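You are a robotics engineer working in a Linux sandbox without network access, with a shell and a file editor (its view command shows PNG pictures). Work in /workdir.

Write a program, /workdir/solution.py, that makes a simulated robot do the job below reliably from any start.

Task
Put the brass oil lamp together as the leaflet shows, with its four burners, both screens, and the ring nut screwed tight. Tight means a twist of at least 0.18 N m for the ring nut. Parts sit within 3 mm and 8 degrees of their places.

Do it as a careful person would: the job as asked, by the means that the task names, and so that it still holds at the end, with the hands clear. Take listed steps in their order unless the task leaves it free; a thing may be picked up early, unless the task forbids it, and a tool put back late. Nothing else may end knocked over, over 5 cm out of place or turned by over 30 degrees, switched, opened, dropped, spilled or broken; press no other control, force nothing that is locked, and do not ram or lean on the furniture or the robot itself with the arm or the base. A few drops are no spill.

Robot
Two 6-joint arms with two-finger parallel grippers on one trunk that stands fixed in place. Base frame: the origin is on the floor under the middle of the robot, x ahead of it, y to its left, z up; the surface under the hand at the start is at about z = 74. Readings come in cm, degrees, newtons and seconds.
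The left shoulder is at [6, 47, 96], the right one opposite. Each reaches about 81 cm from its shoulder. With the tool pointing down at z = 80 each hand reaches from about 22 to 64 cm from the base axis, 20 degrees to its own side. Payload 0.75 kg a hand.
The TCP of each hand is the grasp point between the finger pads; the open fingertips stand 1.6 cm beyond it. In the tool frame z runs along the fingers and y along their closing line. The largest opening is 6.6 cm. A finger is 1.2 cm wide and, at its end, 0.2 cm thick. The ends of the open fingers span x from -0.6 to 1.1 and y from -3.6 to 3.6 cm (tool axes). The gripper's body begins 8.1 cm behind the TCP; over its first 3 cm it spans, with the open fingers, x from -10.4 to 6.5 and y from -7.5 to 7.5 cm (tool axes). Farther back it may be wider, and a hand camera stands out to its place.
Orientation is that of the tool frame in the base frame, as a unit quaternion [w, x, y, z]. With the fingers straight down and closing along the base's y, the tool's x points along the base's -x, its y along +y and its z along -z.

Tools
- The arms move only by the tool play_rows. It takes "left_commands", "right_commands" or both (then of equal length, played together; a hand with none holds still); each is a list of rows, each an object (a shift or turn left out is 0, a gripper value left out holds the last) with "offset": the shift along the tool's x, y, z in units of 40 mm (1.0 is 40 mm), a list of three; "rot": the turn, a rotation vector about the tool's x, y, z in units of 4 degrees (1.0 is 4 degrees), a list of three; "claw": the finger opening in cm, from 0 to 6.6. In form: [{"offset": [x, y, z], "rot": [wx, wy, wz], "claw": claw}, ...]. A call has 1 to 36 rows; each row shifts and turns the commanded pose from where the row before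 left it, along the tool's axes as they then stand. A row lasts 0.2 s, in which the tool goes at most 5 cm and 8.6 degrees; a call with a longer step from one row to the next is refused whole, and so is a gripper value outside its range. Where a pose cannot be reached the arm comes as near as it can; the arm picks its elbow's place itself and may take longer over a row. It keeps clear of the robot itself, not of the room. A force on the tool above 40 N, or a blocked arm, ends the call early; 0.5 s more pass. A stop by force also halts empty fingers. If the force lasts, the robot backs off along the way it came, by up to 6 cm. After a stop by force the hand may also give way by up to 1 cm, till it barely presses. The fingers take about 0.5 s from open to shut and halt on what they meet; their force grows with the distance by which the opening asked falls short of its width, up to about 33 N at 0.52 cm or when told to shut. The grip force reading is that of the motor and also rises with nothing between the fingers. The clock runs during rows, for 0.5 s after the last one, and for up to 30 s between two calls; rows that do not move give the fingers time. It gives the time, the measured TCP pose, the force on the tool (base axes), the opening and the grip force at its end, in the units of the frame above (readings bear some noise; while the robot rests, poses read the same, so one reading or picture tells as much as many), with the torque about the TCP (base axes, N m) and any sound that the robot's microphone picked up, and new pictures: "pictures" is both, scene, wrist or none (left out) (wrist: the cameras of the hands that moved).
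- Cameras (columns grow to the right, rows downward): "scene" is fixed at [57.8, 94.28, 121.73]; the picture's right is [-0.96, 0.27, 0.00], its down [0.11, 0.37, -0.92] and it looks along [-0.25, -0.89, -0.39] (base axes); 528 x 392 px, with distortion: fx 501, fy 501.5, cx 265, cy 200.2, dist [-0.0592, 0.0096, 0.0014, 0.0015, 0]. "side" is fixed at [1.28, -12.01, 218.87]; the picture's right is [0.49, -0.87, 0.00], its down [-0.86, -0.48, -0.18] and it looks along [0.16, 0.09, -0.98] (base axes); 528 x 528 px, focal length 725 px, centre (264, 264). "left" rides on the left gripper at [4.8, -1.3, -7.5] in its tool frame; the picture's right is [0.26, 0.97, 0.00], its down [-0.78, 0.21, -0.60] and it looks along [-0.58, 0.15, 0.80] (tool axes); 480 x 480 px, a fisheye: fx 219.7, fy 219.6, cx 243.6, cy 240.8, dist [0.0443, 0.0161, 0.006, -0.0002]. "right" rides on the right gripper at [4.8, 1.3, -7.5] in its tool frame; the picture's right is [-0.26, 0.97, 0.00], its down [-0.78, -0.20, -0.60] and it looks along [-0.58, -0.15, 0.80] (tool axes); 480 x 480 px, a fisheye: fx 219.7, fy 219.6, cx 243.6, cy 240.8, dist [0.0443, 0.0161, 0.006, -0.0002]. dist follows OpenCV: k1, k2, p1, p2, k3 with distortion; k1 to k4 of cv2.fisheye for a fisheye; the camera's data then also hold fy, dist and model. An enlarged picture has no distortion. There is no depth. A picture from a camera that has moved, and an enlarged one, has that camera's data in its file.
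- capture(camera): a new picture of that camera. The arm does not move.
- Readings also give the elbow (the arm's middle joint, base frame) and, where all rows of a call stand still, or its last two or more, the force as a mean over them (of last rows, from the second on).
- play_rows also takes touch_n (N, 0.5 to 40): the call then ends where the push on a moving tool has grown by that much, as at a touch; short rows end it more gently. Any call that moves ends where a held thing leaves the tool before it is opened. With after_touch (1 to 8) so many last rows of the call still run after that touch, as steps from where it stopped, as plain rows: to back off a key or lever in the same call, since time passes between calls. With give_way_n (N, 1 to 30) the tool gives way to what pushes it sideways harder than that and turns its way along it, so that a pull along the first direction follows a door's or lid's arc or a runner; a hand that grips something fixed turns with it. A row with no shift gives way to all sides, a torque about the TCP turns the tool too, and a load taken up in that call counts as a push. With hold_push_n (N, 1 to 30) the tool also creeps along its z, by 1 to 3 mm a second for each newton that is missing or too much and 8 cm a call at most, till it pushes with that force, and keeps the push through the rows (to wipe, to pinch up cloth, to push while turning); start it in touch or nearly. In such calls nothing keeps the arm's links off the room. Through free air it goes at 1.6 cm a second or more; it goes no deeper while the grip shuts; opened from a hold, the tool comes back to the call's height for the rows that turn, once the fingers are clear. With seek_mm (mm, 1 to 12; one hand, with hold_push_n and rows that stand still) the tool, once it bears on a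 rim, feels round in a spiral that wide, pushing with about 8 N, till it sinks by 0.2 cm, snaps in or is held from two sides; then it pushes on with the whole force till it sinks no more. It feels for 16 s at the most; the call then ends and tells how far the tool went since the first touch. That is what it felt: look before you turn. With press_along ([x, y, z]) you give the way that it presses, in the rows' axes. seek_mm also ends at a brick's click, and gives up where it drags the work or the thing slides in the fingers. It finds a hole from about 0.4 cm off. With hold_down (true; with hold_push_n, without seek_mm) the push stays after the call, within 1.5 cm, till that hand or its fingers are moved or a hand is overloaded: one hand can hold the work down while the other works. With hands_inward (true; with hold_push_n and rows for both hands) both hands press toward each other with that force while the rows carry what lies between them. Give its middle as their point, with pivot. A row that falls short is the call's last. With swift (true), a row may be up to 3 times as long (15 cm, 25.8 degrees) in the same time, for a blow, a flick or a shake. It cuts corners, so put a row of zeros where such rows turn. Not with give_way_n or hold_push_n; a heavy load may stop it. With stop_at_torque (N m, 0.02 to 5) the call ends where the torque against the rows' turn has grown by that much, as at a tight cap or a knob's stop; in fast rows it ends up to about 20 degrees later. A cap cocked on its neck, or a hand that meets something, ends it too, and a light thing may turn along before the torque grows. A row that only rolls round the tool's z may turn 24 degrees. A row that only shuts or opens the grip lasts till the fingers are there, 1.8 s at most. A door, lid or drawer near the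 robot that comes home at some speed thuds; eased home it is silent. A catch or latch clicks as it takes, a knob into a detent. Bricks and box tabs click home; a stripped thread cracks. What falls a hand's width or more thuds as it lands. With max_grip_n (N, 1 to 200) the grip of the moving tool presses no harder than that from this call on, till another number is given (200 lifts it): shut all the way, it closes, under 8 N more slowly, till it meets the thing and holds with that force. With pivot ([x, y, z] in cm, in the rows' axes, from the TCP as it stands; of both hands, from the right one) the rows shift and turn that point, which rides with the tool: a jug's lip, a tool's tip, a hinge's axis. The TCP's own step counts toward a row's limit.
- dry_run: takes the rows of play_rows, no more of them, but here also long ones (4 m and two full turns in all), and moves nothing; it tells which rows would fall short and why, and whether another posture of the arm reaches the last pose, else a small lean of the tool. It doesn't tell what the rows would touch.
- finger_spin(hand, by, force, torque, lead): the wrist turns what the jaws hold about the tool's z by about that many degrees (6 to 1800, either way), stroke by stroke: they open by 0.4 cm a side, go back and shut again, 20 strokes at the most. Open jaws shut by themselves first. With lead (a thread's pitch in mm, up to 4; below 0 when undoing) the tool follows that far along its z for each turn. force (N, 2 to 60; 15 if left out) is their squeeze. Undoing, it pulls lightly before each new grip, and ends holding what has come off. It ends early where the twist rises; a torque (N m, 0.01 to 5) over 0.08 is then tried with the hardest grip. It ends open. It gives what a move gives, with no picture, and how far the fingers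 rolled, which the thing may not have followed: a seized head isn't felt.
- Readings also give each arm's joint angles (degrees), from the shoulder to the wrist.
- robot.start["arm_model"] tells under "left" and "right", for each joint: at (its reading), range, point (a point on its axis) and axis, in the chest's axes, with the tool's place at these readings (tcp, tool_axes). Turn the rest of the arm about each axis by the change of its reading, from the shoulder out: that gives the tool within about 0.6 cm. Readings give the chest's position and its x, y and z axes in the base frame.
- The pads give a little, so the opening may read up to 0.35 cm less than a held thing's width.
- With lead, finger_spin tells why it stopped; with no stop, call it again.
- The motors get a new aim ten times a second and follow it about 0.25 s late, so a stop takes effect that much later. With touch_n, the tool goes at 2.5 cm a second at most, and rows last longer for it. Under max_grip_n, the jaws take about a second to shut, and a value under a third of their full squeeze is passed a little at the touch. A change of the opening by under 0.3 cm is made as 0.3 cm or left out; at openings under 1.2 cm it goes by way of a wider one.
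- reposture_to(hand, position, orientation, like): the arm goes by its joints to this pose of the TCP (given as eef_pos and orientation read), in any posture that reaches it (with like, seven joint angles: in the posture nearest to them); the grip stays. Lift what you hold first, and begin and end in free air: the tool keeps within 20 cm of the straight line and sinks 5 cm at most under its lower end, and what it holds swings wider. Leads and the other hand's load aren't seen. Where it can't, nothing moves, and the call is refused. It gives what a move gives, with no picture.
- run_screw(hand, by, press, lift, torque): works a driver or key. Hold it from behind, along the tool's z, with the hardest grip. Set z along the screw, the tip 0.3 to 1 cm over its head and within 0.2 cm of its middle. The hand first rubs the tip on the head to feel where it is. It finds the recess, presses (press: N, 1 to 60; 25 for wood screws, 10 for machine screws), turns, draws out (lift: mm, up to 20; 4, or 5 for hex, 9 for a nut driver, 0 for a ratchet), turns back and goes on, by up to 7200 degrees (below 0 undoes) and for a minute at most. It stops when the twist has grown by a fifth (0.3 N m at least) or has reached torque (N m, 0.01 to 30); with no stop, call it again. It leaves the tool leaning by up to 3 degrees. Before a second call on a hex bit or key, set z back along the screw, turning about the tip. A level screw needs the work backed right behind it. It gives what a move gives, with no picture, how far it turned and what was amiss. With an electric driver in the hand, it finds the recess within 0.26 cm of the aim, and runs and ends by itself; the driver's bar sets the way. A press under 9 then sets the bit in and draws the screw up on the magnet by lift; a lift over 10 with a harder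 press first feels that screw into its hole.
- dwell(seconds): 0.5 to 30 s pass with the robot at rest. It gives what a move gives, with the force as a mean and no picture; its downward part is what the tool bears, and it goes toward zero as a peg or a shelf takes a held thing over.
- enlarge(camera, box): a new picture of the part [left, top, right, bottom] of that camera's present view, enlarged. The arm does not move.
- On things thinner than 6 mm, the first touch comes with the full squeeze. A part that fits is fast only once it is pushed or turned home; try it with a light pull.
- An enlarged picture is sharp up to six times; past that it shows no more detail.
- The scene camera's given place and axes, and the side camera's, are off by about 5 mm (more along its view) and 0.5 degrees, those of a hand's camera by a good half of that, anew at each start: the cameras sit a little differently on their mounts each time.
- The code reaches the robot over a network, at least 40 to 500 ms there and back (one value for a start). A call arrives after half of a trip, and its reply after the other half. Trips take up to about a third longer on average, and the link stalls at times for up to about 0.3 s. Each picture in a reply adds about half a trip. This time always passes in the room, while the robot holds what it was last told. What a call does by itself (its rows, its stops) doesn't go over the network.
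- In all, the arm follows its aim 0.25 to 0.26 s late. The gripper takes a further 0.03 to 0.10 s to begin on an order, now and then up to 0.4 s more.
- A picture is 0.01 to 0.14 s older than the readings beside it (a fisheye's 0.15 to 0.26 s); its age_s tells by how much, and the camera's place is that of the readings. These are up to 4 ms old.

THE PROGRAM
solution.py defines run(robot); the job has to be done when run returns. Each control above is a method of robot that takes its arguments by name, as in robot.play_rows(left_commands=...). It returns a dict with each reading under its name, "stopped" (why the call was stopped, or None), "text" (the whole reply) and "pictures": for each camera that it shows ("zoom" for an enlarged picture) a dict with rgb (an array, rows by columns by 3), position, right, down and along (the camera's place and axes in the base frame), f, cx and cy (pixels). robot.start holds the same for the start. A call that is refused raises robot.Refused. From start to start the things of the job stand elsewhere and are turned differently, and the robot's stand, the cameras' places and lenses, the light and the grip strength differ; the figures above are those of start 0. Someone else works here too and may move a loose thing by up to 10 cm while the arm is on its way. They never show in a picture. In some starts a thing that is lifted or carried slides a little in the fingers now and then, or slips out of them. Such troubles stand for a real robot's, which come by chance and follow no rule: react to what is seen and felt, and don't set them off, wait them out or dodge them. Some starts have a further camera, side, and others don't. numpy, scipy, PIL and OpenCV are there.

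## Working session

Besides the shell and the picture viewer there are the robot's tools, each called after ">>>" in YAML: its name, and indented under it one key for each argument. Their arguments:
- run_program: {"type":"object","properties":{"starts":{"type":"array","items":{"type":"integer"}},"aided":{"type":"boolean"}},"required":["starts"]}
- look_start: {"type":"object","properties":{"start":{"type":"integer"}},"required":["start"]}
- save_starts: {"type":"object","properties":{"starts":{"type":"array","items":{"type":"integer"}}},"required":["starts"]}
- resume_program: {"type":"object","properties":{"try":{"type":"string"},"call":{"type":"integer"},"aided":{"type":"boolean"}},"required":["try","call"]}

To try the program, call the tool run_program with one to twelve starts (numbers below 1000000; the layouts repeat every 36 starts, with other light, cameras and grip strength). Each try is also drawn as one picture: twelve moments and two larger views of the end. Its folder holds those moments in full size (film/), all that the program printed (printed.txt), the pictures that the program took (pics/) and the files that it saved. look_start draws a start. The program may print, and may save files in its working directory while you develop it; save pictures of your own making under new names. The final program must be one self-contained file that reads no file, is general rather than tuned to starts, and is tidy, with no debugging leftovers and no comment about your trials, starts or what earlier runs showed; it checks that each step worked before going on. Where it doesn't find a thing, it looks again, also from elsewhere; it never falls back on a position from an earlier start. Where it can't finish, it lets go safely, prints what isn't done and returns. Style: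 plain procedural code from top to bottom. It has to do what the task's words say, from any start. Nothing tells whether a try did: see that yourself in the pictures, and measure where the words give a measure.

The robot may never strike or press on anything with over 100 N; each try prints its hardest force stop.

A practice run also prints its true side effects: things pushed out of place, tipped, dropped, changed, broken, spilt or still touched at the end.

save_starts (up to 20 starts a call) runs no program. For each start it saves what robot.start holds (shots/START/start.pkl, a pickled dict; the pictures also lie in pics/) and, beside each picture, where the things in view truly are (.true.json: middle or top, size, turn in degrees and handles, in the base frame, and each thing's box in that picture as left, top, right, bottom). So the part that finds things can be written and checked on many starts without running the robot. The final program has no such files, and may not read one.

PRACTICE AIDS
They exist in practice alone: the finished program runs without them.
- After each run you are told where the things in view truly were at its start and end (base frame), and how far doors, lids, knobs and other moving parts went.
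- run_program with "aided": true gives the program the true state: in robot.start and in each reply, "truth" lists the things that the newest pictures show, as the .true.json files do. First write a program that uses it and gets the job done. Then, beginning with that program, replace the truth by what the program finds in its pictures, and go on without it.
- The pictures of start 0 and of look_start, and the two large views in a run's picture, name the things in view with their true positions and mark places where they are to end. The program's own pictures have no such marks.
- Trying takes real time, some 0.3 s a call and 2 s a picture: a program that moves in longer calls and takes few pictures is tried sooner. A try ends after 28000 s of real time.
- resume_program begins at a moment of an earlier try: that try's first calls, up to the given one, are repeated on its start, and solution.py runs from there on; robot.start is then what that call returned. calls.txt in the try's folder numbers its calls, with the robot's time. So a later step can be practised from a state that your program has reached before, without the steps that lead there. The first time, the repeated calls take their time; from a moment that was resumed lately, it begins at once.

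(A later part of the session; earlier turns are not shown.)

```bash
cd /workdir/src; cat a_geometry.py b_filter.py
```

```text
"""Puts the brass oil lamp together with two arms and their hand cameras.

Lengths are in cm and angles in radians unless degrees are named. Poses are 4 x 4 matrices.
One Kalman filter holds the arms' joint offsets, the camera mounts and the pose of every part;
it is fed by fitting the parts' outlines to the edges in enlarged pictures.
"""
from itertools import product

import cv2
import numpy as np
from scipy.spatial.transform import Rotation

TABLE = 74.0
HANDS = ("left", "right")
OTHER = {"left": "right", "right": "left"}
OPEN = 6.6


class Trouble(Exception):
    """A step did not work out."""


# ---------------------------------------------------------------- poses

def rot_x(a):
    return np.array([[1, 0, 0], [0, np.cos(a), -np.sin(a)], [0, np.sin(a), np.cos(a)]])


def rot_y(a):
    return np.array([[np.cos(a), 0, np.sin(a)], [0, 1, 0], [-np.sin(a), 0, np.cos(a)]])


def rot_z(a):
    return np.array([[np.cos(a), -np.sin(a), 0], [np.sin(a), np.cos(a), 0], [0, 0, 1]])


def rotation(vector):
    return cv2.Rodrigues(np.array(vector, float))[0]


def rotation_vector(matrix):
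    return Rotation.from_matrix(matrix).as_rotvec()


def frame(position=(0, 0, 0), axes=np.eye(3)):
    pose = np.eye(4)
    pose[:3, :3], pose[:3, 3] = axes, position
    return pose


def inverse(pose):
    return frame(-pose[:3, :3].T @ pose[:3, 3], pose[:3, :3].T)


def apply(pose, points):
    return np.asarray(points) @ pose[:3, :3].T + pose[:3, 3]


def nudged(pose, twist):
    """The pose shifted by twist[:3] and turned about its own origin by twist[3:]."""
    return frame(pose[:3, 3] + twist[:3], rotation(twist[3:]) @ pose[:3, :3])


def difference(to, start):
    return np.r_[to[:3, 3] - start[:3, 3], rotation_vector(to[:3, :3] @ start[:3, :3].T)]


def raised(pose, height):
    return frame(pose[:3, 3] + (0, 0, height), pose[:3, :3])


def turned(degrees):
    return frame(axes=rot_z(np.radians(degrees)))


def pointing(azimuth, tilt):
    """Tool axes that lean by tilt degrees from straight down toward the azimuth, the jaws level."""
    return rot_z(np.radians(azimuth)) @ rot_y(np.pi - np.radians(tilt))


def heading(vector):
    return np.degrees(np.arctan2(vector[1], vector[0]))


def angle_between(a, b):
    return np.degrees(np.arccos(np.clip(unit(a) @ unit(b), -1, 1)))


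def unit(vectors):
    return vectors / (np.linalg.norm(vectors, axis=-1, keepdims=True) + 1e-12)


def length(vector):
    return float(np.linalg.norm(vector))


# ---------------------------------------------------------------- arms

SHOULDER = {"left": np.array([6.0, 47, 96]), "right": np.array([6.0, -47, 96])}
UPPER_ARM, FOREARM, WRIST_TO_TCP, ELBOW_BEND = 30.59, 30.0, 19.97, np.radians(11.31)
LOWEST = np.radians([-150, -100, 20, -150, 12, -171])
HIGHEST = np.radians([150, 69.3, 170, 150, 123, 171])


def arm_frames(hand, q):
    """The frames of the six joints, and last that of the tool."""
    waist = rot_z(q[0])
    elbow = SHOULDER[hand] + waist @ rot_y(q[1] + ELBOW_BEND)[:, 2] * UPPER_ARM
    forearm = waist @ rot_y(q[1] + q[2])
    wrist = elbow + forearm[:, 2] * FOREARM
    rolled = forearm @ rot_z(q[3])
    tool = rolled @ rot_y(q[4]) @ rot_z(q[5])
    points = np.array([SHOULDER[hand], SHOULDER[hand], elbow, elbow, wrist, wrist])
    axes = np.array([waist[:, 2], waist[:, 1], waist[:, 1], forearm[:, 2], rolled[:, 1], tool[:, 2]])
    return points, axes, frame(wrist + tool[:, 2] * WRIST_TO_TCP, tool)


def forward(hand, q):
    return arm_frames(hand, q)[2]


def solve_joints(hand, tool):
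    """Joint angles for a tool pose, or None if the wrist is too far away."""
    wrist = tool[:3, 3] - tool[:3, 2] * WRIST_TO_TCP - SHOULDER[hand]
    reach = length(wrist)
    if not 5 < reach < UPPER_ARM + FOREARM:
        return None
    waist = np.arctan2(wrist[1], wrist[0])
    at_shoulder = np.arccos((UPPER_ARM ** 2 + reach ** 2 - FOREARM ** 2) / (2 * UPPER_ARM * reach))
    at_elbow = np.arccos((UPPER_ARM ** 2 + FOREARM ** 2 - reach ** 2) / (2 * UPPER_ARM * FOREARM))
    shoulder = np.arctan2(np.hypot(wrist[0], wrist[1]), wrist[2]) - at_shoulder - ELBOW_BEND
    elbow = np.pi - at_elbow + ELBOW_BEND
    rest = (rot_z(waist) @ rot_y(shoulder + elbow)).T @ tool[:3, :3]
    return np.array([waist, shoulder, elbow, np.arctan2(rest[1, 2], rest[0, 2]),
                     np.arccos(np.clip(rest[2, 2], -1, 1)), np.arctan2(rest[2, 1], -rest[2, 0])])


# ---------------------------------------------------------------- shapes

def lathe(profile, sides=32, at=(0, 0, 0)):
    angles = np.arange(sides) * 2 * np.pi / sides
    return np.array([np.c_[r * np.cos(angles), r * np.sin(angles), np.full(sides, z)] for r, z in profile]) + at


def bored(profile, sides=32):
    """A turned part with the hole for the lamp's rod."""
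    return lathe([(0.44, 1), (0.44, 0), *profile, (0.44, profile[-1][1]), (0.44, 1)], sides)


def prism(sections):
    """Rectangles (x0, x1, y0, y1) stacked at heights z."""
    return np.array([[(x1, y1, z), (x0, y1, z), (x0, y0, z), (x1, y0, z)] for x0, x1, y0, y1, z in sections], float)


def block(x0, x1, y0, y1, z0, z1):
    x, y = (x0 + x1) / 2, (y0 + y1) / 2
    return prism([(x, x, y, y, z0), (x0, x1, y0, y1, z0), (x0, x1, y0, y1, z1), (x, x, y, y, z1)])


def beam(sections):
    """A bar along x with sections (x, half width, bottom, top)."""
    return np.array([[(x, w, low), (x, w, high), (x, -w, high), (x, -w, low)] for x, w, low, high in sections], float)


def copies(solids, count):
    return [solid @ rot_z(2 * np.pi * k / count).T for k in range(count) for solid in solids]


def mesh(*solids):
    """Quads, edges and surface points of solids that are given as stacked rings."""
    vertices, faces, edges, beside = [], [], [], []
    for rings in solids:
        count, n = rings.shape[:2]
        first_vertex, first_face = len(vertices), len(faces)
        closed = np.allclose(rings[0], rings[-1])
        vertices += list(rings.reshape(-1, 3))
        for i in range(count - 1):
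            for j in range(n):
                a, b, face = first_vertex + i * n + j, first_vertex + i * n + (j + 1) % n, first_face + i * n + j
                faces.append((a, b, b + n, a + n))
                edges.append((a, a + n))
                beside.append((face, first_face + i * n + (j - 1) % n))
                if i or closed:
                    edges.append((a, b))
                    beside.append((face, first_face + (i - 1) % (count - 1) * n + j))
    vertices, faces, edges, beside = map(np.array, (vertices, faces, edges, beside))
    quads = vertices[faces]
    areas = np.cross(quads[:, 2] - quads[:, 0], quads[:, 3] - quads[:, 1]) / 2
    normals, sizes = unit(areas), np.cumsum(np.linalg.norm(areas, axis=1))
    chosen = quads[np.searchsorted(sizes, np.linspace(0, sizes[-1], 402)[1:-1])]
    s, t = (np.arange(400)[:, None] * k % 1 for k in (0.755, 0.570))
    cloud = (chosen[:, 0] * (1 - s) + chosen[:, 1] * s) * (1 - t) + (chosen[:, 3] * (1 - s) + chosen[:, 2] * s) * t
    middle = (vertices.max(0) + vertices.min(0)) / 2
    return {"vertices": vertices, "faces": faces, "edges": edges, "beside": beside, "normals": normals,
            "centres": quads.mean(1), "sharp": (normals[beside[:, 0]] * normals[beside[:, 1]]).sum(1) < 0.7,
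            "cloud": cloud, "middle": middle, "radius": np.linalg.norm(vertices - middle, axis=1).max()}


ROD_TOP, SOCKET_RADIUS, SLOT_RADIUS = 21.1, 6.2, 7.5
SCREEN_HALF = [(0.8, 1.65), (2.0, 2.2), (2.8, 4.0), (2.7, 6.0), (1.4, 6.95)]
SCREEN_RIM = np.array(SCREEN_HALF + [(0, 7.3)] + [(-x, z) for x, z in SCREEN_HALF[::-1]])
SHAPES = {
    "foot": mesh(lathe([(0, 0), (6.2, 0), (6.2, 0.55), (1.6, 1.75), (1.6, 2.55), (0.39, 2.55)], 48),
                 lathe([(0.39, 2.55), (0.39, 8), (0.39, 14), (0.39, 20.65), (0.19, ROD_TOP), (0, ROD_TOP)], 16)),
    "stem": mesh(bored([(1.5, 0), (1.5, 0.39), (1.05, 0.75), (1.58, 1.29), (1.79, 1.84), (1.65, 2.6),
                        (0.83, 3.84), (1.39, 4.2), (1.39, 4.5)])),
    "dish": mesh(bored([(5.95, 0), (7.59, 0.9), (7.59, 1.1), (5.9, 0.3), (1.4, 0.3), (1.4, 0.4), (1.2, 0.6),
                        (1.2, 2.2), (1.4, 2.4)], 48)),
    "font": mesh(bored([(1.6, 0), (2.79, 0.66), (3.3, 2.05), (2.88, 2.92), (2.2, 3.3), (2.2, 4.2)]),
                 *copies([lathe([(0, 1.78), (0.95, 1.78), (0.95, 3.1), (0.5, 3.1), (0.5, 2), (0, 2)], 20,
                                (SOCKET_RADIUS, 0, 0)),
                          beam([(2.4, 0.95, 0.77, 2.68), (5.45, 0.7, 1.61, 2.81)])], 4)),
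    "lid": mesh(bored([(2.4, 0), (2.4, 0.8), (2.2, 1.14), (1.56, 1.56), (0.8, 1.75), (0.5, 1.8)])),
    "bracket": mesh(bored([(1.2, 0), (1.2, 1.5)]),
                    *copies([prism([(-a, a, -b, b, z) for a, b, z in [(0, 0, 0), (0.58, 1.18, 0), (0.58, 1.18, 1.41),
                                    (0.26, 0.86, 1.41), (0.26, 0.86, 0.3), (0, 0, 0.3)]]) + (SLOT_RADIUS, 0, 0),
                             beam([(1.1, 0.45, 0.05, 0.98), (6.92, 0.45, 0.05, 0.98)])], 2)),
    "spacer": mesh(bored([(1.1, 0), (1.1, 0.29), (0.9, 0.58), (1.39, 0.9), (1.39, 1.8), (0.9, 2.12),
                          (1.1, 2.41), (1.1, 2.7)])),
    "nut": mesh(lathe([(0, 1), (0.38, 1), (0.38, 0.2), (0.59, 0), (1.2, 0), (1.2, 1.5), (0.58, 2.08), (0, 2.08)], 12),
                lathe([(1.77 + 0.345 * np.cos(a), 0.345 * np.sin(a)) for a in np.linspace(0, 2 * np.pi, 13)], 28)
                @ rot_x(np.pi / 2).T + (0, 0, 3.9)),
    "burner": mesh(lathe([(0, 0), (0.29, 0), (0.46, 0.2), (0.46, 1.1), (0.8, 1.1), (0.8, 2.2), (0.45, 2.5),
                          (0.26, 2.5), (0.26, 3.08), (0.18, 3.2), (0, 3.2)], 24)),
    "screen": mesh(np.array([np.insert((SCREEN_RIM - (0, 4.5)) * k + (0, 4.5), 1, y, axis=1)
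                             for y, k in [(0.15, 0), (0.15, 1), (-0.15, 1), (-0.15, 0)]]),
                   block(-0.8, 0.8, -0.19, 0.19, 0, 2.2),
                   lathe([(0, -0.2), (0.8, -0.2), (0.8, 0.2), (0, 0.2)], 16) @ rot_x(np.pi / 2).T + (0, 0, 4.6)),
    "holder": mesh(block(-5.75, 5.75, -9.25, 9.25, 0, 1.7)),
    "leaflet": mesh(prism([(x, x + 0.3, -21, 21, z) for x, z in [(0, 0), (6, 8.8), (12, 17.6), (18, 26.5)]])),
}
ROUND = ("foot", "stem", "dish", "lid", "spacer", "burner")
SYMMETRY = {"font": 90, "bracket": 180, "nut": 180, "screen": 180}   # degrees after which the others look the same
COLOURS = {"lid": "copper", "screen": "screen", "holder": "wood", "leaflet": "paper", "fingers": "dark"}
SECOND_COLOURS = {"burner": "wick", "lid": "wood"}   # colours that a part also has, or seems to have at a grazing angle

# A finger as sections (x0, x1, inner face, outer face, z) in the tool frame, and the rest of the hand as boxes.
FINGER = [(-2.4, 2.2, 0.8, 2.9, -8.1), (-2.7, 3.1, 0.75, 2.9, -6.1), (-2.5, 3.0, 0.68, 2.9, -5.3),
          (-2.13, 2.0, 0.56, 2.67, -4.0), (-0.11, 0.89, -0.01, 0.17, 1.6), (0.39, 0.39, 0.08, 0.08, 1.6)]
HAND_BOXES = [(-2.2, 2.2, -7.5, 7.5, -11, -8.1), (2, 6.5, -2.5, 2.5, -10, -7.3), (-10.2, -2, -2.4, 2.4, -11, -9.3),
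              (-11.5, -2, -2.4, 2.4, -15, -11), (-3.8, 3.3, -3.3, 3.3, -23, -8.5)]


def fingers(width, sections):
    one = prism([(x0, x1, width / 2 + y0, width / 2 + y1, z) for x0, x1, y0, y1, z in sections])
    return [one, (one * (1, -1, 1))[:, ::-1]]


def kind(name):
    return name.split()[0]


def upright(pose):
    return pose[2, 2] > 0.9


def bottom(part, pose):
    return apply(pose, SHAPES[part]["vertices"])[:, 2].min()


# ---------------------------------------------------------------- what is known, and how well

NODES = {}   # name -> parent, pose in the parent's frame, and the six places it has in COVARIANCE
ARMS = {}    # hand -> readings, joint offsets and the pose last commanded
COVARIANCE = np.zeros((6 * 30, 6 * 30))


def spread(x, y, z, about_x, about_y, about_z):
    return np.r_[x, y, z, np.radians([about_x, about_y, about_z])]


STRAY = spread(0.12, 0.12, 0.12, 0.2, 0.2, 0.2)    # what joint offsets leave unexplained of a tool's pose
SLIDE = spread(0.03, 0.005, 0.03, 0.1, 0.7, 0.1)   # how a part may shift between the pads from one look to the next


def pose_of(name):
    if name is None:
        return np.eye(4)
    node = NODES[name]
    if kind(name) == "joints":
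        arm = ARMS[name.split()[1]]
        return forward(name.split()[1], arm["joints"] + arm["offsets"])
    return pose_of(node["parent"]) @ node["pose"]


def put(name, parent, pose, deviation):
    """Believe a thing to be at a pose in the room, tied to a parent, with deviations in the parent's axes."""
    used = {node["index"].start for other, node in NODES.items() if other != name}
    first = next(i for i in range(0, len(COVARIANCE), 6) if i not in used)
    index = slice(first, first + 6)
    NODES[name] = {"parent": parent, "pose": inverse(pose_of(parent)) @ pose, "index": index}
    COVARIANCE[index, :] = COVARIANCE[:, index] = 0
    loosen(name, deviation)


def loosen(name, deviation):
    index = NODES[name]["index"]
    COVARIANCE[index, index] += np.diag(np.square(deviation))


def sensitivity(name, point):
    """How the filter's unknowns shift and turn a point that rides with the node."""
    matrix = np.zeros((6, len(COVARIANCE)))
    while name is not None:
        node = NODES[name]
        if kind(name) == "joints":
            arm = ARMS[name.split()[1]]
            points, axes, _ = arm_frames(name.split()[1], arm["joints"] + arm["offsets"])
            matrix[:, node["index"]] = np.c_[np.cross(axes, point - points), axes].T
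        else:
            axes = pose_of(node["parent"])[:3, :3]
            lever = np.cross(axes.T, point - pose_of(name)[:3, 3]).T
            matrix[:, node["index"]] = np.block([[axes, lever], [np.zeros((3, 3)), axes]])
        name = node["parent"]
    return matrix


def believe(fit):
    """Take a fit into the filter."""
    cross = COVARIANCE @ fit["sensitivity"].T
    gain = np.linalg.inv(np.eye(6) + fit["information"] @ fit["sensitivity"] @ cross)
    change = cross @ gain @ fit["pull"]
    COVARIANCE[:] -= cross @ gain @ fit["information"] @ cross.T
    COVARIANCE[:] = (COVARIANCE + COVARIANCE.T) / 2
    for name, node in NODES.items():
        if kind(name) == "joints":
            ARMS[name.split()[1]]["offsets"] += change[node["index"]]
        else:
            node["pose"] = nudged(node["pose"], change[node["index"]])


def read_tool(reply, hand):
    w, x, y, z = reply[hand + "_orientation"]
    return frame(reply[hand + "_eef_pos"], Rotation.from_quat([x, y, z, w]).as_matrix())


def note(reply):
    """Take over the readings. The farther an arm has moved, the less its last stray still holds."""
    for hand, arm in ARMS.items():
        joints = solve_joints(hand, read_tool(reply, hand))
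        moved = np.abs(joints - arm["joints"]) @ (1, 1, 1, 0.4, 0.4, 0.2)
        kept = np.exp(-moved / 1.5 - min(10 * moved, 0.04))
        node = NODES[hand]
        node["pose"] = nudged(np.eye(4), kept * difference(node["pose"], np.eye(4)))
        COVARIANCE[node["index"], :] *= kept
        COVARIANCE[:, node["index"]] *= kept
        loosen(hand, STRAY * np.sqrt(1 - kept ** 2))
        arm.update(joints=joints, width=reply[hand + "_gripper_width"], angles=list(reply[hand + "_joint angles"]))
    return reply


def camera_pose(picture):
    left, _, right = np.linalg.svd(np.c_[picture["right"], picture["down"], picture["along"]])
    return frame(picture["position"], left @ right)


def begin(robot):
    NODES.clear()
    ARMS.clear()
    for hand in HANDS:
        tool, picture = read_tool(robot.start, hand), robot.start["pictures"][hand]
        ARMS[hand] = {"joints": solve_joints(hand, tool), "offsets": np.zeros(6), "command": tool, "lens": picture,
                      "sense": np.zeros(6), "lag": np.zeros((2, 6)), "adrift": True}
        put("joints " + hand, None, np.eye(4), np.radians([1.2, 1.2, 1.2, 2.5, 2.5, 3]))
        put(hand, "joints " + hand, tool, STRAY)
        put("camera " + hand, hand, camera_pose(picture), spread(0.3, 0.3, 0.3, 0.3, 0.3, 0.3))
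    note(robot.start)


def things():
    return [name for name in NODES if kind(name) in SHAPES]


def held(hand):
    return next((name for name in things() if NODES[name]["parent"] == hand), None)


def on_lamp(name):
    return name in NODES and NODES[name]["parent"] in ("foot", "font", "bracket")


def cloud_of(name, pose=None):
    return apply(pose_of(name) if pose is None else pose, SHAPES[kind(name)]["cloud"])
```

```bash
cd /workdir/src; cat c_vision.py
```

```text
# ---------------------------------------------------------------- pictures

def fisheye_radius(picture, angle):
    return angle * np.polyval([*picture["dist"][::-1], 1], angle ** 2)


def pixels(picture, points):
    """Where points given in the camera's frame show in the picture."""
    x, y, z = np.atleast_2d(points).T
    if picture.get("model") == "fisheye":
        radius = np.hypot(x, y) + 1e-12
        scale = fisheye_radius(picture, np.arctan2(radius, z)) / radius
    else:
        scale = 1 / np.maximum(z, 1e-2)
    return np.c_[picture["cx"] - 0.5 + picture["f"] * x * scale,
                 picture["cy"] - 0.5 + picture.get("fy", picture["f"]) * y * scale]


def rays(picture, places):
    """The directions, in the camera's frame, that places in the picture look along."""
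    flat = (np.atleast_2d(places) + 0.5 - (picture["cx"], picture["cy"])) / picture["f"]
    if picture.get("model") != "fisheye":
        return unit(np.c_[flat, np.ones(len(flat))])
    angles = np.linspace(0, 1.5, 300)
    angle = np.interp(np.linalg.norm(flat, axis=1), fisheye_radius(picture, angles), angles)
    return np.c_[unit(flat) * np.sin(angle)[:, None], np.cos(angle)]


def inside(picture, places, border=3):
    return ((places > border) & (places < np.array(picture["rgb"].shape[1::-1]) - 1 - border)).all(1)


def step(value, softness):
    return 0.5 + 0.5 * np.tanh(value / softness / 2)


def prepared(picture, hand):
    """The picture with a soft mask for each material."""
    smooth = cv2.GaussianBlur(picture["rgb"].astype(np.float32), (0, 0), 0.8)
    red, green, blue = np.moveaxis(smooth, 2, 0)
    yellow, ruddy = np.log(((red + green) / 2 + 4) / (blue + 4)), np.log((red + 4) / (green + 4))
    brass = step(yellow - 1.7 * ruddy - 0.36, 0.04) * step(ruddy + 0.04, 0.02) * step(yellow - 0.45, 0.04)
    shine = step(red - 238, 5) * step(green - 205, 8)
    leaf = step(-ruddy - 0.08, 0.02) * step(yellow - 0.05, 0.03)
    return {**picture, "hand": hand, "smooth": smooth, "brass": np.maximum(brass, shine), "green": leaf,
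            "screen": np.maximum(leaf, brass), "wick": step(0.24 - yellow, 0.03) * step(green - 70, 6),
            "copper": step(ruddy - 0.47, 0.03) * (1 - brass), "wood": step(ruddy - 0.29, 0.02) * (1 - brass),
            "paper": step(blue - 105, 8) * step(yellow - 0.02, 0.02) * step(0.3 - yellow, 0.02),
            "dark": step(0.62 - yellow - green / 180, 0.04) * step(72 - green, 6) * (1 - leaf),
            "table": step(yellow - 0.24, 0.03) * step(ruddy - 0.05, 0.02) * step(0.3 - ruddy, 0.02) * (1 - brass)}


def wide_picture(robot, hand):
    return prepared(robot.capture(camera=hand)["pictures"][hand], hand)


def close_picture(robot, hand, points, margin):
    """An enlarged picture of points in the room and the margin round them, or None if they are out of view."""
    lens, seen = ARMS[hand]["lens"], apply(inverse(pose_of("camera " + hand)), np.atleast_2d(points))
    seen = seen[unit(seen)[:, 2] > 0.55]
    if not len(seen):
        return None
    places = pixels(lens, seen)
    low, high = places.min(0), places.max(0)
    half = int(np.clip((high - low).max() / 2 + margin * lens["f"] / length(seen.mean(0)), 40, 170))
    u, v = np.clip((low + high) / 2, half, np.array(lens["rgb"].shape[1::-1]) - half).astype(int).tolist()
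    reply = robot.enlarge(camera=hand, box=[u - half, v - half, u + half, v + half])
    return prepared(reply["pictures"]["zoom"], hand)


# ---------------------------------------------------------------- fitting shapes to pictures

def facing(shape, eye):
    return ((eye - shape["centres"]) * shape["normals"]).sum(1) > 0


def covered(shape, pose, points, gap=0.12):
    """Which points, in the camera's frame, lie more than a gap behind the shape at that pose."""
    result = np.zeros(len(points), bool)
    directions, middle = unit(points), apply(pose, shape["middle"])
    near = np.nonzero(np.linalg.norm(np.cross(directions, middle), axis=1) < shape["radius"])[0]
    if not len(near):
        return result
    front = facing(shape, inverse(pose)[:3, 3])
    quads, normals = apply(pose, shape["vertices"])[shape["faces"][front]], shape["normals"][front] @ pose[:3, :3].T
    sides = np.cross(np.roll(quads, -1, 1), quads).reshape(-1, 3).astype(np.float32)
    face, ray = np.nonzero((sides @ directions[near].T.astype(np.float32) >= -1e-6).reshape(-1, 4, len(near)).all(1))
    ray = near[ray]
    depth = (normals[face] * quads[face, 0]).sum(1) / np.minimum((normals[face] * directions[ray]).sum(1), -1e-9)
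    result[ray[(depth > 0) & (depth < np.linalg.norm(points[ray], axis=1) - gap)]] = True
    return result


def in_view(picture, without=()):
    """Shape, pose in the camera's frame and colour of all that may hide something from a picture's camera."""
    view, hand = inverse(pose_of("camera " + picture["hand"])), picture["hand"]
    bodies = [(SHAPES[kind(name)], view @ pose_of(name), COLOURS.get(kind(name), "brass"))
              for name in things() if name not in without and name != "leaflet"]
    other = fingers(ARMS[OTHER[hand]]["width"], FINGER) + [block(*box) for box in HAND_BOXES]
    return bodies + [(mesh(*fingers(ARMS[hand]["width"], FINGER)), view @ pose_of(hand), "dark"),
                     (mesh(*other), view @ pose_of(OTHER[hand]), "dark")]


def outline(picture, shape, pose, colour, bodies):
    """Points on the shape's visible edges, the way each edge faces, and whether it stands out from the rest."""
    front = facing(shape, inverse(pose)[:3, 3])[shape["beside"]]
    rim = front[:, 0] != front[:, 1]
    chosen = np.nonzero(rim | (front[:, 0] & shape["sharp"]))[0]
    ends = apply(pose, shape["vertices"])[shape["edges"][chosen]]
    spans = np.linalg.norm(np.cross(unit(ends[:, 0]), unit(ends[:, 1])), axis=1) * picture["f"]
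    marks = np.r_[0, np.cumsum(spans)]
    along = np.arange(1, marks[-1], 3.0)
    edge = np.searchsorted(marks, along) - 1
    points = ends[edge, 0] + (ends[edge, 1] - ends[edge, 0]) * ((along - marks[edge]) / spans[edge])[:, None]
    kept = np.nonzero(inside(picture, pixels(picture, points)))[0]
    kept = kept[::1 + len(kept) // 500]
    edge, points = edge[kept], points[kept]
    outward = unit(np.cross(points, ends[edge, 1] - ends[edge, 0]))
    faces = shape["normals"][shape["beside"][chosen[edge]]].sum(1) @ pose[:3, :3].T
    outward *= np.sign((outward * faces).sum(1))[:, None]
    aside = outward * np.linalg.norm(points, axis=1, keepdims=True) * 4 / picture["f"]
    hidden = covered(shape, pose, points)
    alone = rim[chosen[edge]] & ~covered(shape, pose, points + aside, -99)
    for body, place, material in bodies:
        hidden |= covered(body, place, np.r_[points + aside, points - aside], 0.05).reshape(2, -1).any(0)
        if material == colour:
            alone &= ~covered(body, place, points + aside, -99)
    normals = unit(pixels(picture, points + aside / 100) - pixels(picture, points))
    return apply(inverse(pose), points[~hidden]), normals[~hidden], alone[~hidden]


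def sample(picture, layer, places):
    return cv2.remap(picture[layer], places.astype(np.float32), None, cv2.INTER_LINEAR, borderMode=cv2.BORDER_REPLICATE)


def contrast(change):
    red, green, blue = np.moveaxis(change, -1, 0)
    return np.sqrt((red + green + blue) ** 2 / 9 + 3 * ((red + green) / 2 - blue) ** 2 + 3 * (red - green) ** 2)


def suiting(alone, within, beyond):
    """How well a part's colour on the two sides of an edge suits an edge of that part."""
    return np.where(alone, (0.15 + 0.85 * within) * (1 - 0.7 * beyond), 0.5 * (0.15 + 0.85 * np.maximum(within, beyond)))


def nearest_edges(picture, places, normals, alone, colour, blur):
    """How far along each normal the picture's edge lies, and how much that can be trusted."""
    reach = int(3 * blur + 3)
    steps = np.arange(-reach - 3, reach + 4)
    colours, mask = (sample(picture, layer, places[:, None] + normals[:, None] * steps[:, None])
                     for layer in ("smooth", colour))
    slope = contrast(colours[:, 4:-2] - colours[:, 2:-4])
    before, here, after = slope[:, :-2], slope[:, 1:-1], slope[:, 2:]
    offsets = steps[4:-4] + np.clip(0.5 * (before - after) / np.minimum(before - 2 * here + after, -1e-6), -0.5, 0.5)
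    weights = (suiting(alone[:, None], mask[:, 1:-7], mask[:, 7:-1]) * (here >= before) * (here > after)
               * here ** 2 / (here ** 2 + 144) * np.exp(-0.5 * (offsets / blur) ** 2))
    total = weights.sum(1)
    return (weights * offsets).sum(1) / (total + 1e-9), total / (total + 0.15)


def shift_by_edges(picture, places, normals, alone, colour, doubt):
    """The shift in pixels, within a doubt given as a covariance, that lays an outline best on the picture's edges."""
    shifts = np.mgrid[-75:76:3, -75:76:3].reshape(2, -1).T
    misfits = ((shifts @ np.linalg.inv(doubt + 4 * np.eye(2))) * shifts).sum(1)
    shifts, misfits = shifts[misfits < 22], misfits[misfits < 22]
    places, normals, alone = (values[::1 + len(places) // 120] for values in (places, normals, alone))
    spots = places + shifts[:, None]
    slope = contrast(sample(picture, "smooth", spots + 2 * normals) - sample(picture, "smooth", spots - 2 * normals))
    scores = suiting(alone, sample(picture, colour, spots - 3.5 * normals), sample(picture, colour, spots + 3.5 * normals))
    rarity = 1 / (((normals @ normals.T) ** 8).mean(1) + 0.15)   # a few edges across the others tell much
    scores = np.average(scores * slope ** 2 / (slope ** 2 + 400), axis=1, weights=rarity)
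    return shifts[np.argmax(np.log(scores + 0.02) - 0.04 * misfits)]


def silhouette(picture, shape, pose, shrink=1):
    canvas = np.zeros(np.array(picture["rgb"].shape[:2]) // shrink, np.uint8)
    vertices = apply(pose, shape["vertices"])
    faces = shape["faces"][facing(shape, inverse(pose)[:3, 3])]
    places = np.clip((pixels(picture, vertices) + 0.5) / shrink - 0.5, -2000, 2000)
    for quad in np.round(places * 8).astype(np.int32)[faces[(vertices[faces, 2] > 0.3).all(1)]]:
        cv2.fillConvexPoly(canvas, quad, 1, shift=3)
    return canvas


def evidence(picture, colour, bodies, depth):
    """A small map: 1 for the colour, -1 for other colours, 0 where something known explains or hides it."""
    size = tuple(np.array(picture["rgb"].shape[1::-1]) // 3)
    result = cv2.resize(2 * picture[colour] - 1, size, interpolation=cv2.INTER_AREA)
    for shape, pose, material in bodies:
        if material == colour or material != "wood" and length(apply(pose, shape["middle"])) < depth + 5:
            result[silhouette(picture, shape, pose, 3) > 0] = 0
    return result


def shift_by_colour(picture, signs, shape, pose, reach):
    """The shift in pixels, up to reach, that lays the shape best on a map of evidence, and how well it lies."""
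    body = silhouette(picture, shape, pose, 3).astype(np.float32)
    ring = cv2.dilate(body, np.ones((5, 5), np.uint8)) - body
    if body.sum() < 4 or ring.sum() < 4:
        return np.zeros(2), 0.0
    reach = int(reach / 3) + 1
    scores = cv2.matchTemplate(np.pad(signs, reach), body / body.sum() - ring / ring.sum(), cv2.TM_CCORR) / 2
    v, u = np.unravel_index(scores.argmax(), scores.shape)
    return 3.0 * (np.array([u, v]) - reach), float(scores.max())


def relation(name, hand):
    """How the filter's unknowns shift and turn a thing as a hand's camera sees it."""
    origin, axes = pose_of(name)[:3, 3], pose_of("camera " + hand)[:3, :3]
    return np.kron(np.eye(2), axes.T) @ (sensitivity(name, origin) - sensitivity("camera " + hand, origin))


def model_error(points, origin):
    """The covariance of what a fit gets wrong however sharp the picture: shapes and edges are not exact."""
    centre = points.mean(0)
    error = np.diag(np.square([0.012 + 0.0006 * length(centre)] * 3 + [0.002 + 0.012 / length(points.std(0))] * 3))
    error[:3, :3] += 0.004 ** 2 * np.outer(centre, centre)
    lever = np.eye(6)
    lever[:3, 3:] = np.cross(np.eye(3), origin - centre).T
    return lever @ error @ lever.T


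def flow(picture, points, origin):
    """How the places of points in the picture move as their thing shifts, and turns about its origin."""
    places = pixels(picture, points)
    shifts = np.stack([pixels(picture, points + e) - places for e in np.eye(3) * 1e-3], 2) * 1e3
    return np.concatenate([shifts, np.cross((points - origin)[:, None], shifts)], 2)


def rough_doubt(slopes, prior):
    return np.sqrt(np.percentile(((slopes @ prior) * slopes).sum(1), 85))


def fit(picture, name):
    """Fit a part's or the own fingers' outline to a picture, from what the filter believes. None if too little shows."""
    if name in HANDS:
        shape, colour, bodies = mesh(*fingers(ARMS[name]["width"], FINGER)), "dark", []
    else:
        shape, colour, bodies = SHAPES[kind(name)], COLOURS.get(kind(name), "brass"), in_view(picture, [name, *LOST])
    if kind(name) in SECOND_COLOURS:
        picture = {**picture, colour: np.maximum(picture[colour], picture[SECOND_COLOURS[kind(name)]])}
    start, matrix = inverse(pose_of("camera " + picture["hand"])) @ pose_of(name), relation(name, picture["hand"])
    prior, twist, blur = matrix @ COVARIANCE @ matrix.T, np.zeros(6), None
    laden = name == "foot" and on_lamp("stem")   # then the bare rod tells where it stands, but hardly how high
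    height = laden * np.outer(np.r_[start[:3, 2], 0, 0, 0], np.r_[start[:3, 2], 0, 0, 0])
    for round_ in range(14):
        pose = nudged(start, twist)
        if round_ in (0, 1, 4, 8, 12):
            local, normals, alone = outline(picture, shape, pose, colour, bodies)
            if name in HANDS:
                local, normals, alone = (values[alone & (local[:, 2] > -2.5)] for values in (local, normals, alone))
            if len(local) < 15:
                return None
        points = apply(pose, local)
        places, motion = pixels(picture, points), flow(picture, points, pose[:3, 3])
        if kind(name) in ROUND:
            motion[..., 3:] -= (motion[..., 3:] @ start[:3, 2])[..., None] * start[:3, 2]
        slopes = (motion * normals[..., None]).sum(1)
        error = model_error(points, pose[:3, 3]) + 0.3 ** 2 * height
        if blur is None:
            doubt, parent, common = rough_doubt(slopes, prior), NODES[name]["parent"], motion.mean(0)
            if doubt > (25 if parent in HANDS else 5 if parent is None and not laden else np.inf):
                signs = evidence(picture, colour, bodies, length(points.mean(0)))
                shift = shift_by_colour(picture, signs, shape, pose, min(3.5 * doubt, 180))[0]
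            else:
                shift = shift_by_edges(picture, places, normals, alone, colour, common @ (prior + error) @ common.T)
                doubt = rough_doubt(slopes - normals @ common, prior)
            offsets, trust, blur = normals @ shift, np.ones(len(places)), np.clip(doubt, 3.5, 10)
        else:
            offsets, trust = nearest_edges(picture, places, normals, alone, colour, blur)
            blur = max(1.5, blur * 0.82)
        noise = (0.7 * blur / 1.5) ** 2 + (0.012 * picture["f"] / points[:, 2]) ** 2
        weights = trust / noise * min(0.2, 25 / len(places))
        swell = 0.3 + 0.015 * picture["f"] / points[:, 2]   # the whole outline may lie that much farther out
        weighed = slopes * weights[:, None]
        weighed -= np.outer(weights * swell, swell @ weighed) / (1 + weights @ swell ** 2)
        information, pull = weighed.T @ slopes, weighed.T @ (offsets + slopes @ twist)
        push = np.linalg.solve(np.eye(6) + information @ (prior + error), pull)
        twist = (prior + error) @ push
    damping = np.linalg.inv(np.eye(6) + information @ (error + 2 ** 2 * height))
    return {"sensitivity": matrix, "information": damping @ information, "pull": damping @ pull, "places": places,
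            "edges": float(np.average(trust, weights=0.3 + alone)), "surprise": float(np.sqrt(max(push @ twist, 0))),
            "filled": float(sample(picture, colour, (places - 3 * normals)[None]).mean())}


def sound(result, surprise=4.5):
    return (result is not None and result["surprise"] < surprise and result["filled"] > 0.55
            and result["edges"] > min(0.52, 0.38 + 0.07 * result["surprise"]))


def unsettle(name, eye, scale):
    """Doubt a scale more all that lies between a hand's camera and a thing."""
    loosen(eye, scale * STRAY)
    while name is not None and name not in HANDS:
        parent = NODES[name]["parent"]
        turn = 1.5 * (kind(name) in SYMMETRY)
        loosen(name, scale * (4 * SLIDE if parent in HANDS else spread(0.15, 0.15, 0, 0, 0, turn) if parent is None
                              else spread(0.02, 0.02, 0.08, 1, 1, turn)))
        name = parent
    if name in HANDS and name != eye:
        loosen(name, scale * STRAY)


def observe(picture, name, surprise=4.5, leeway=()):
    """Refine a thing's pose from a picture; a clear fit may take more doubt, by the scales of the leeway.

    True if the thing is there, False if it plainly isn't, None if the picture doesn't tell.
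    """
    first = result = None if picture is None else fit(picture, name)
    if not sound(result, surprise):
        if result is None or len(result["places"]) < 40:
            return None
        before = COVARIANCE.copy()
        for scale in leeway:
            unsettle(name, picture["hand"], scale)
            result = fit(picture, name)
            if sound(result, 3.5) and result["edges"] > 0.58 and result["filled"] > 0.7 and len(result["places"]) >= 40:
                break
        else:
            COVARIANCE[:] = before
            return False if first["filled"] < 0.5 or first["edges"] < 0.3 else None
    believe(result)
    return True


def largest_doubt(matrix):
    return float(np.sqrt(np.linalg.eigvalsh(matrix @ COVARIANCE @ matrix.T)[-1]))


def look(robot, hand, name, surprise=4.5, leeway=()):
    margin = 0.6 + 2.5 * largest_doubt(relation(name, hand)[:3]) + 0.25 * max(leeway, default=0)
    return observe(close_picture(robot, hand, cloud_of(name), margin), name, surprise, leeway)


def showing(hand, name):
    """The share of a thing that a hand's camera has in clear view."""
    picture = {"hand": hand}
    points = apply(inverse(pose_of("camera " + hand)) @ pose_of(name), SHAPES[kind(name)]["cloud"][::8])
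    clear = unit(points)[:, 2] > 0.6
    for shape, pose, _ in in_view(picture, [name, *LOST]):
        clear &= ~covered(shape, pose, points)
    return clear.mean()
```

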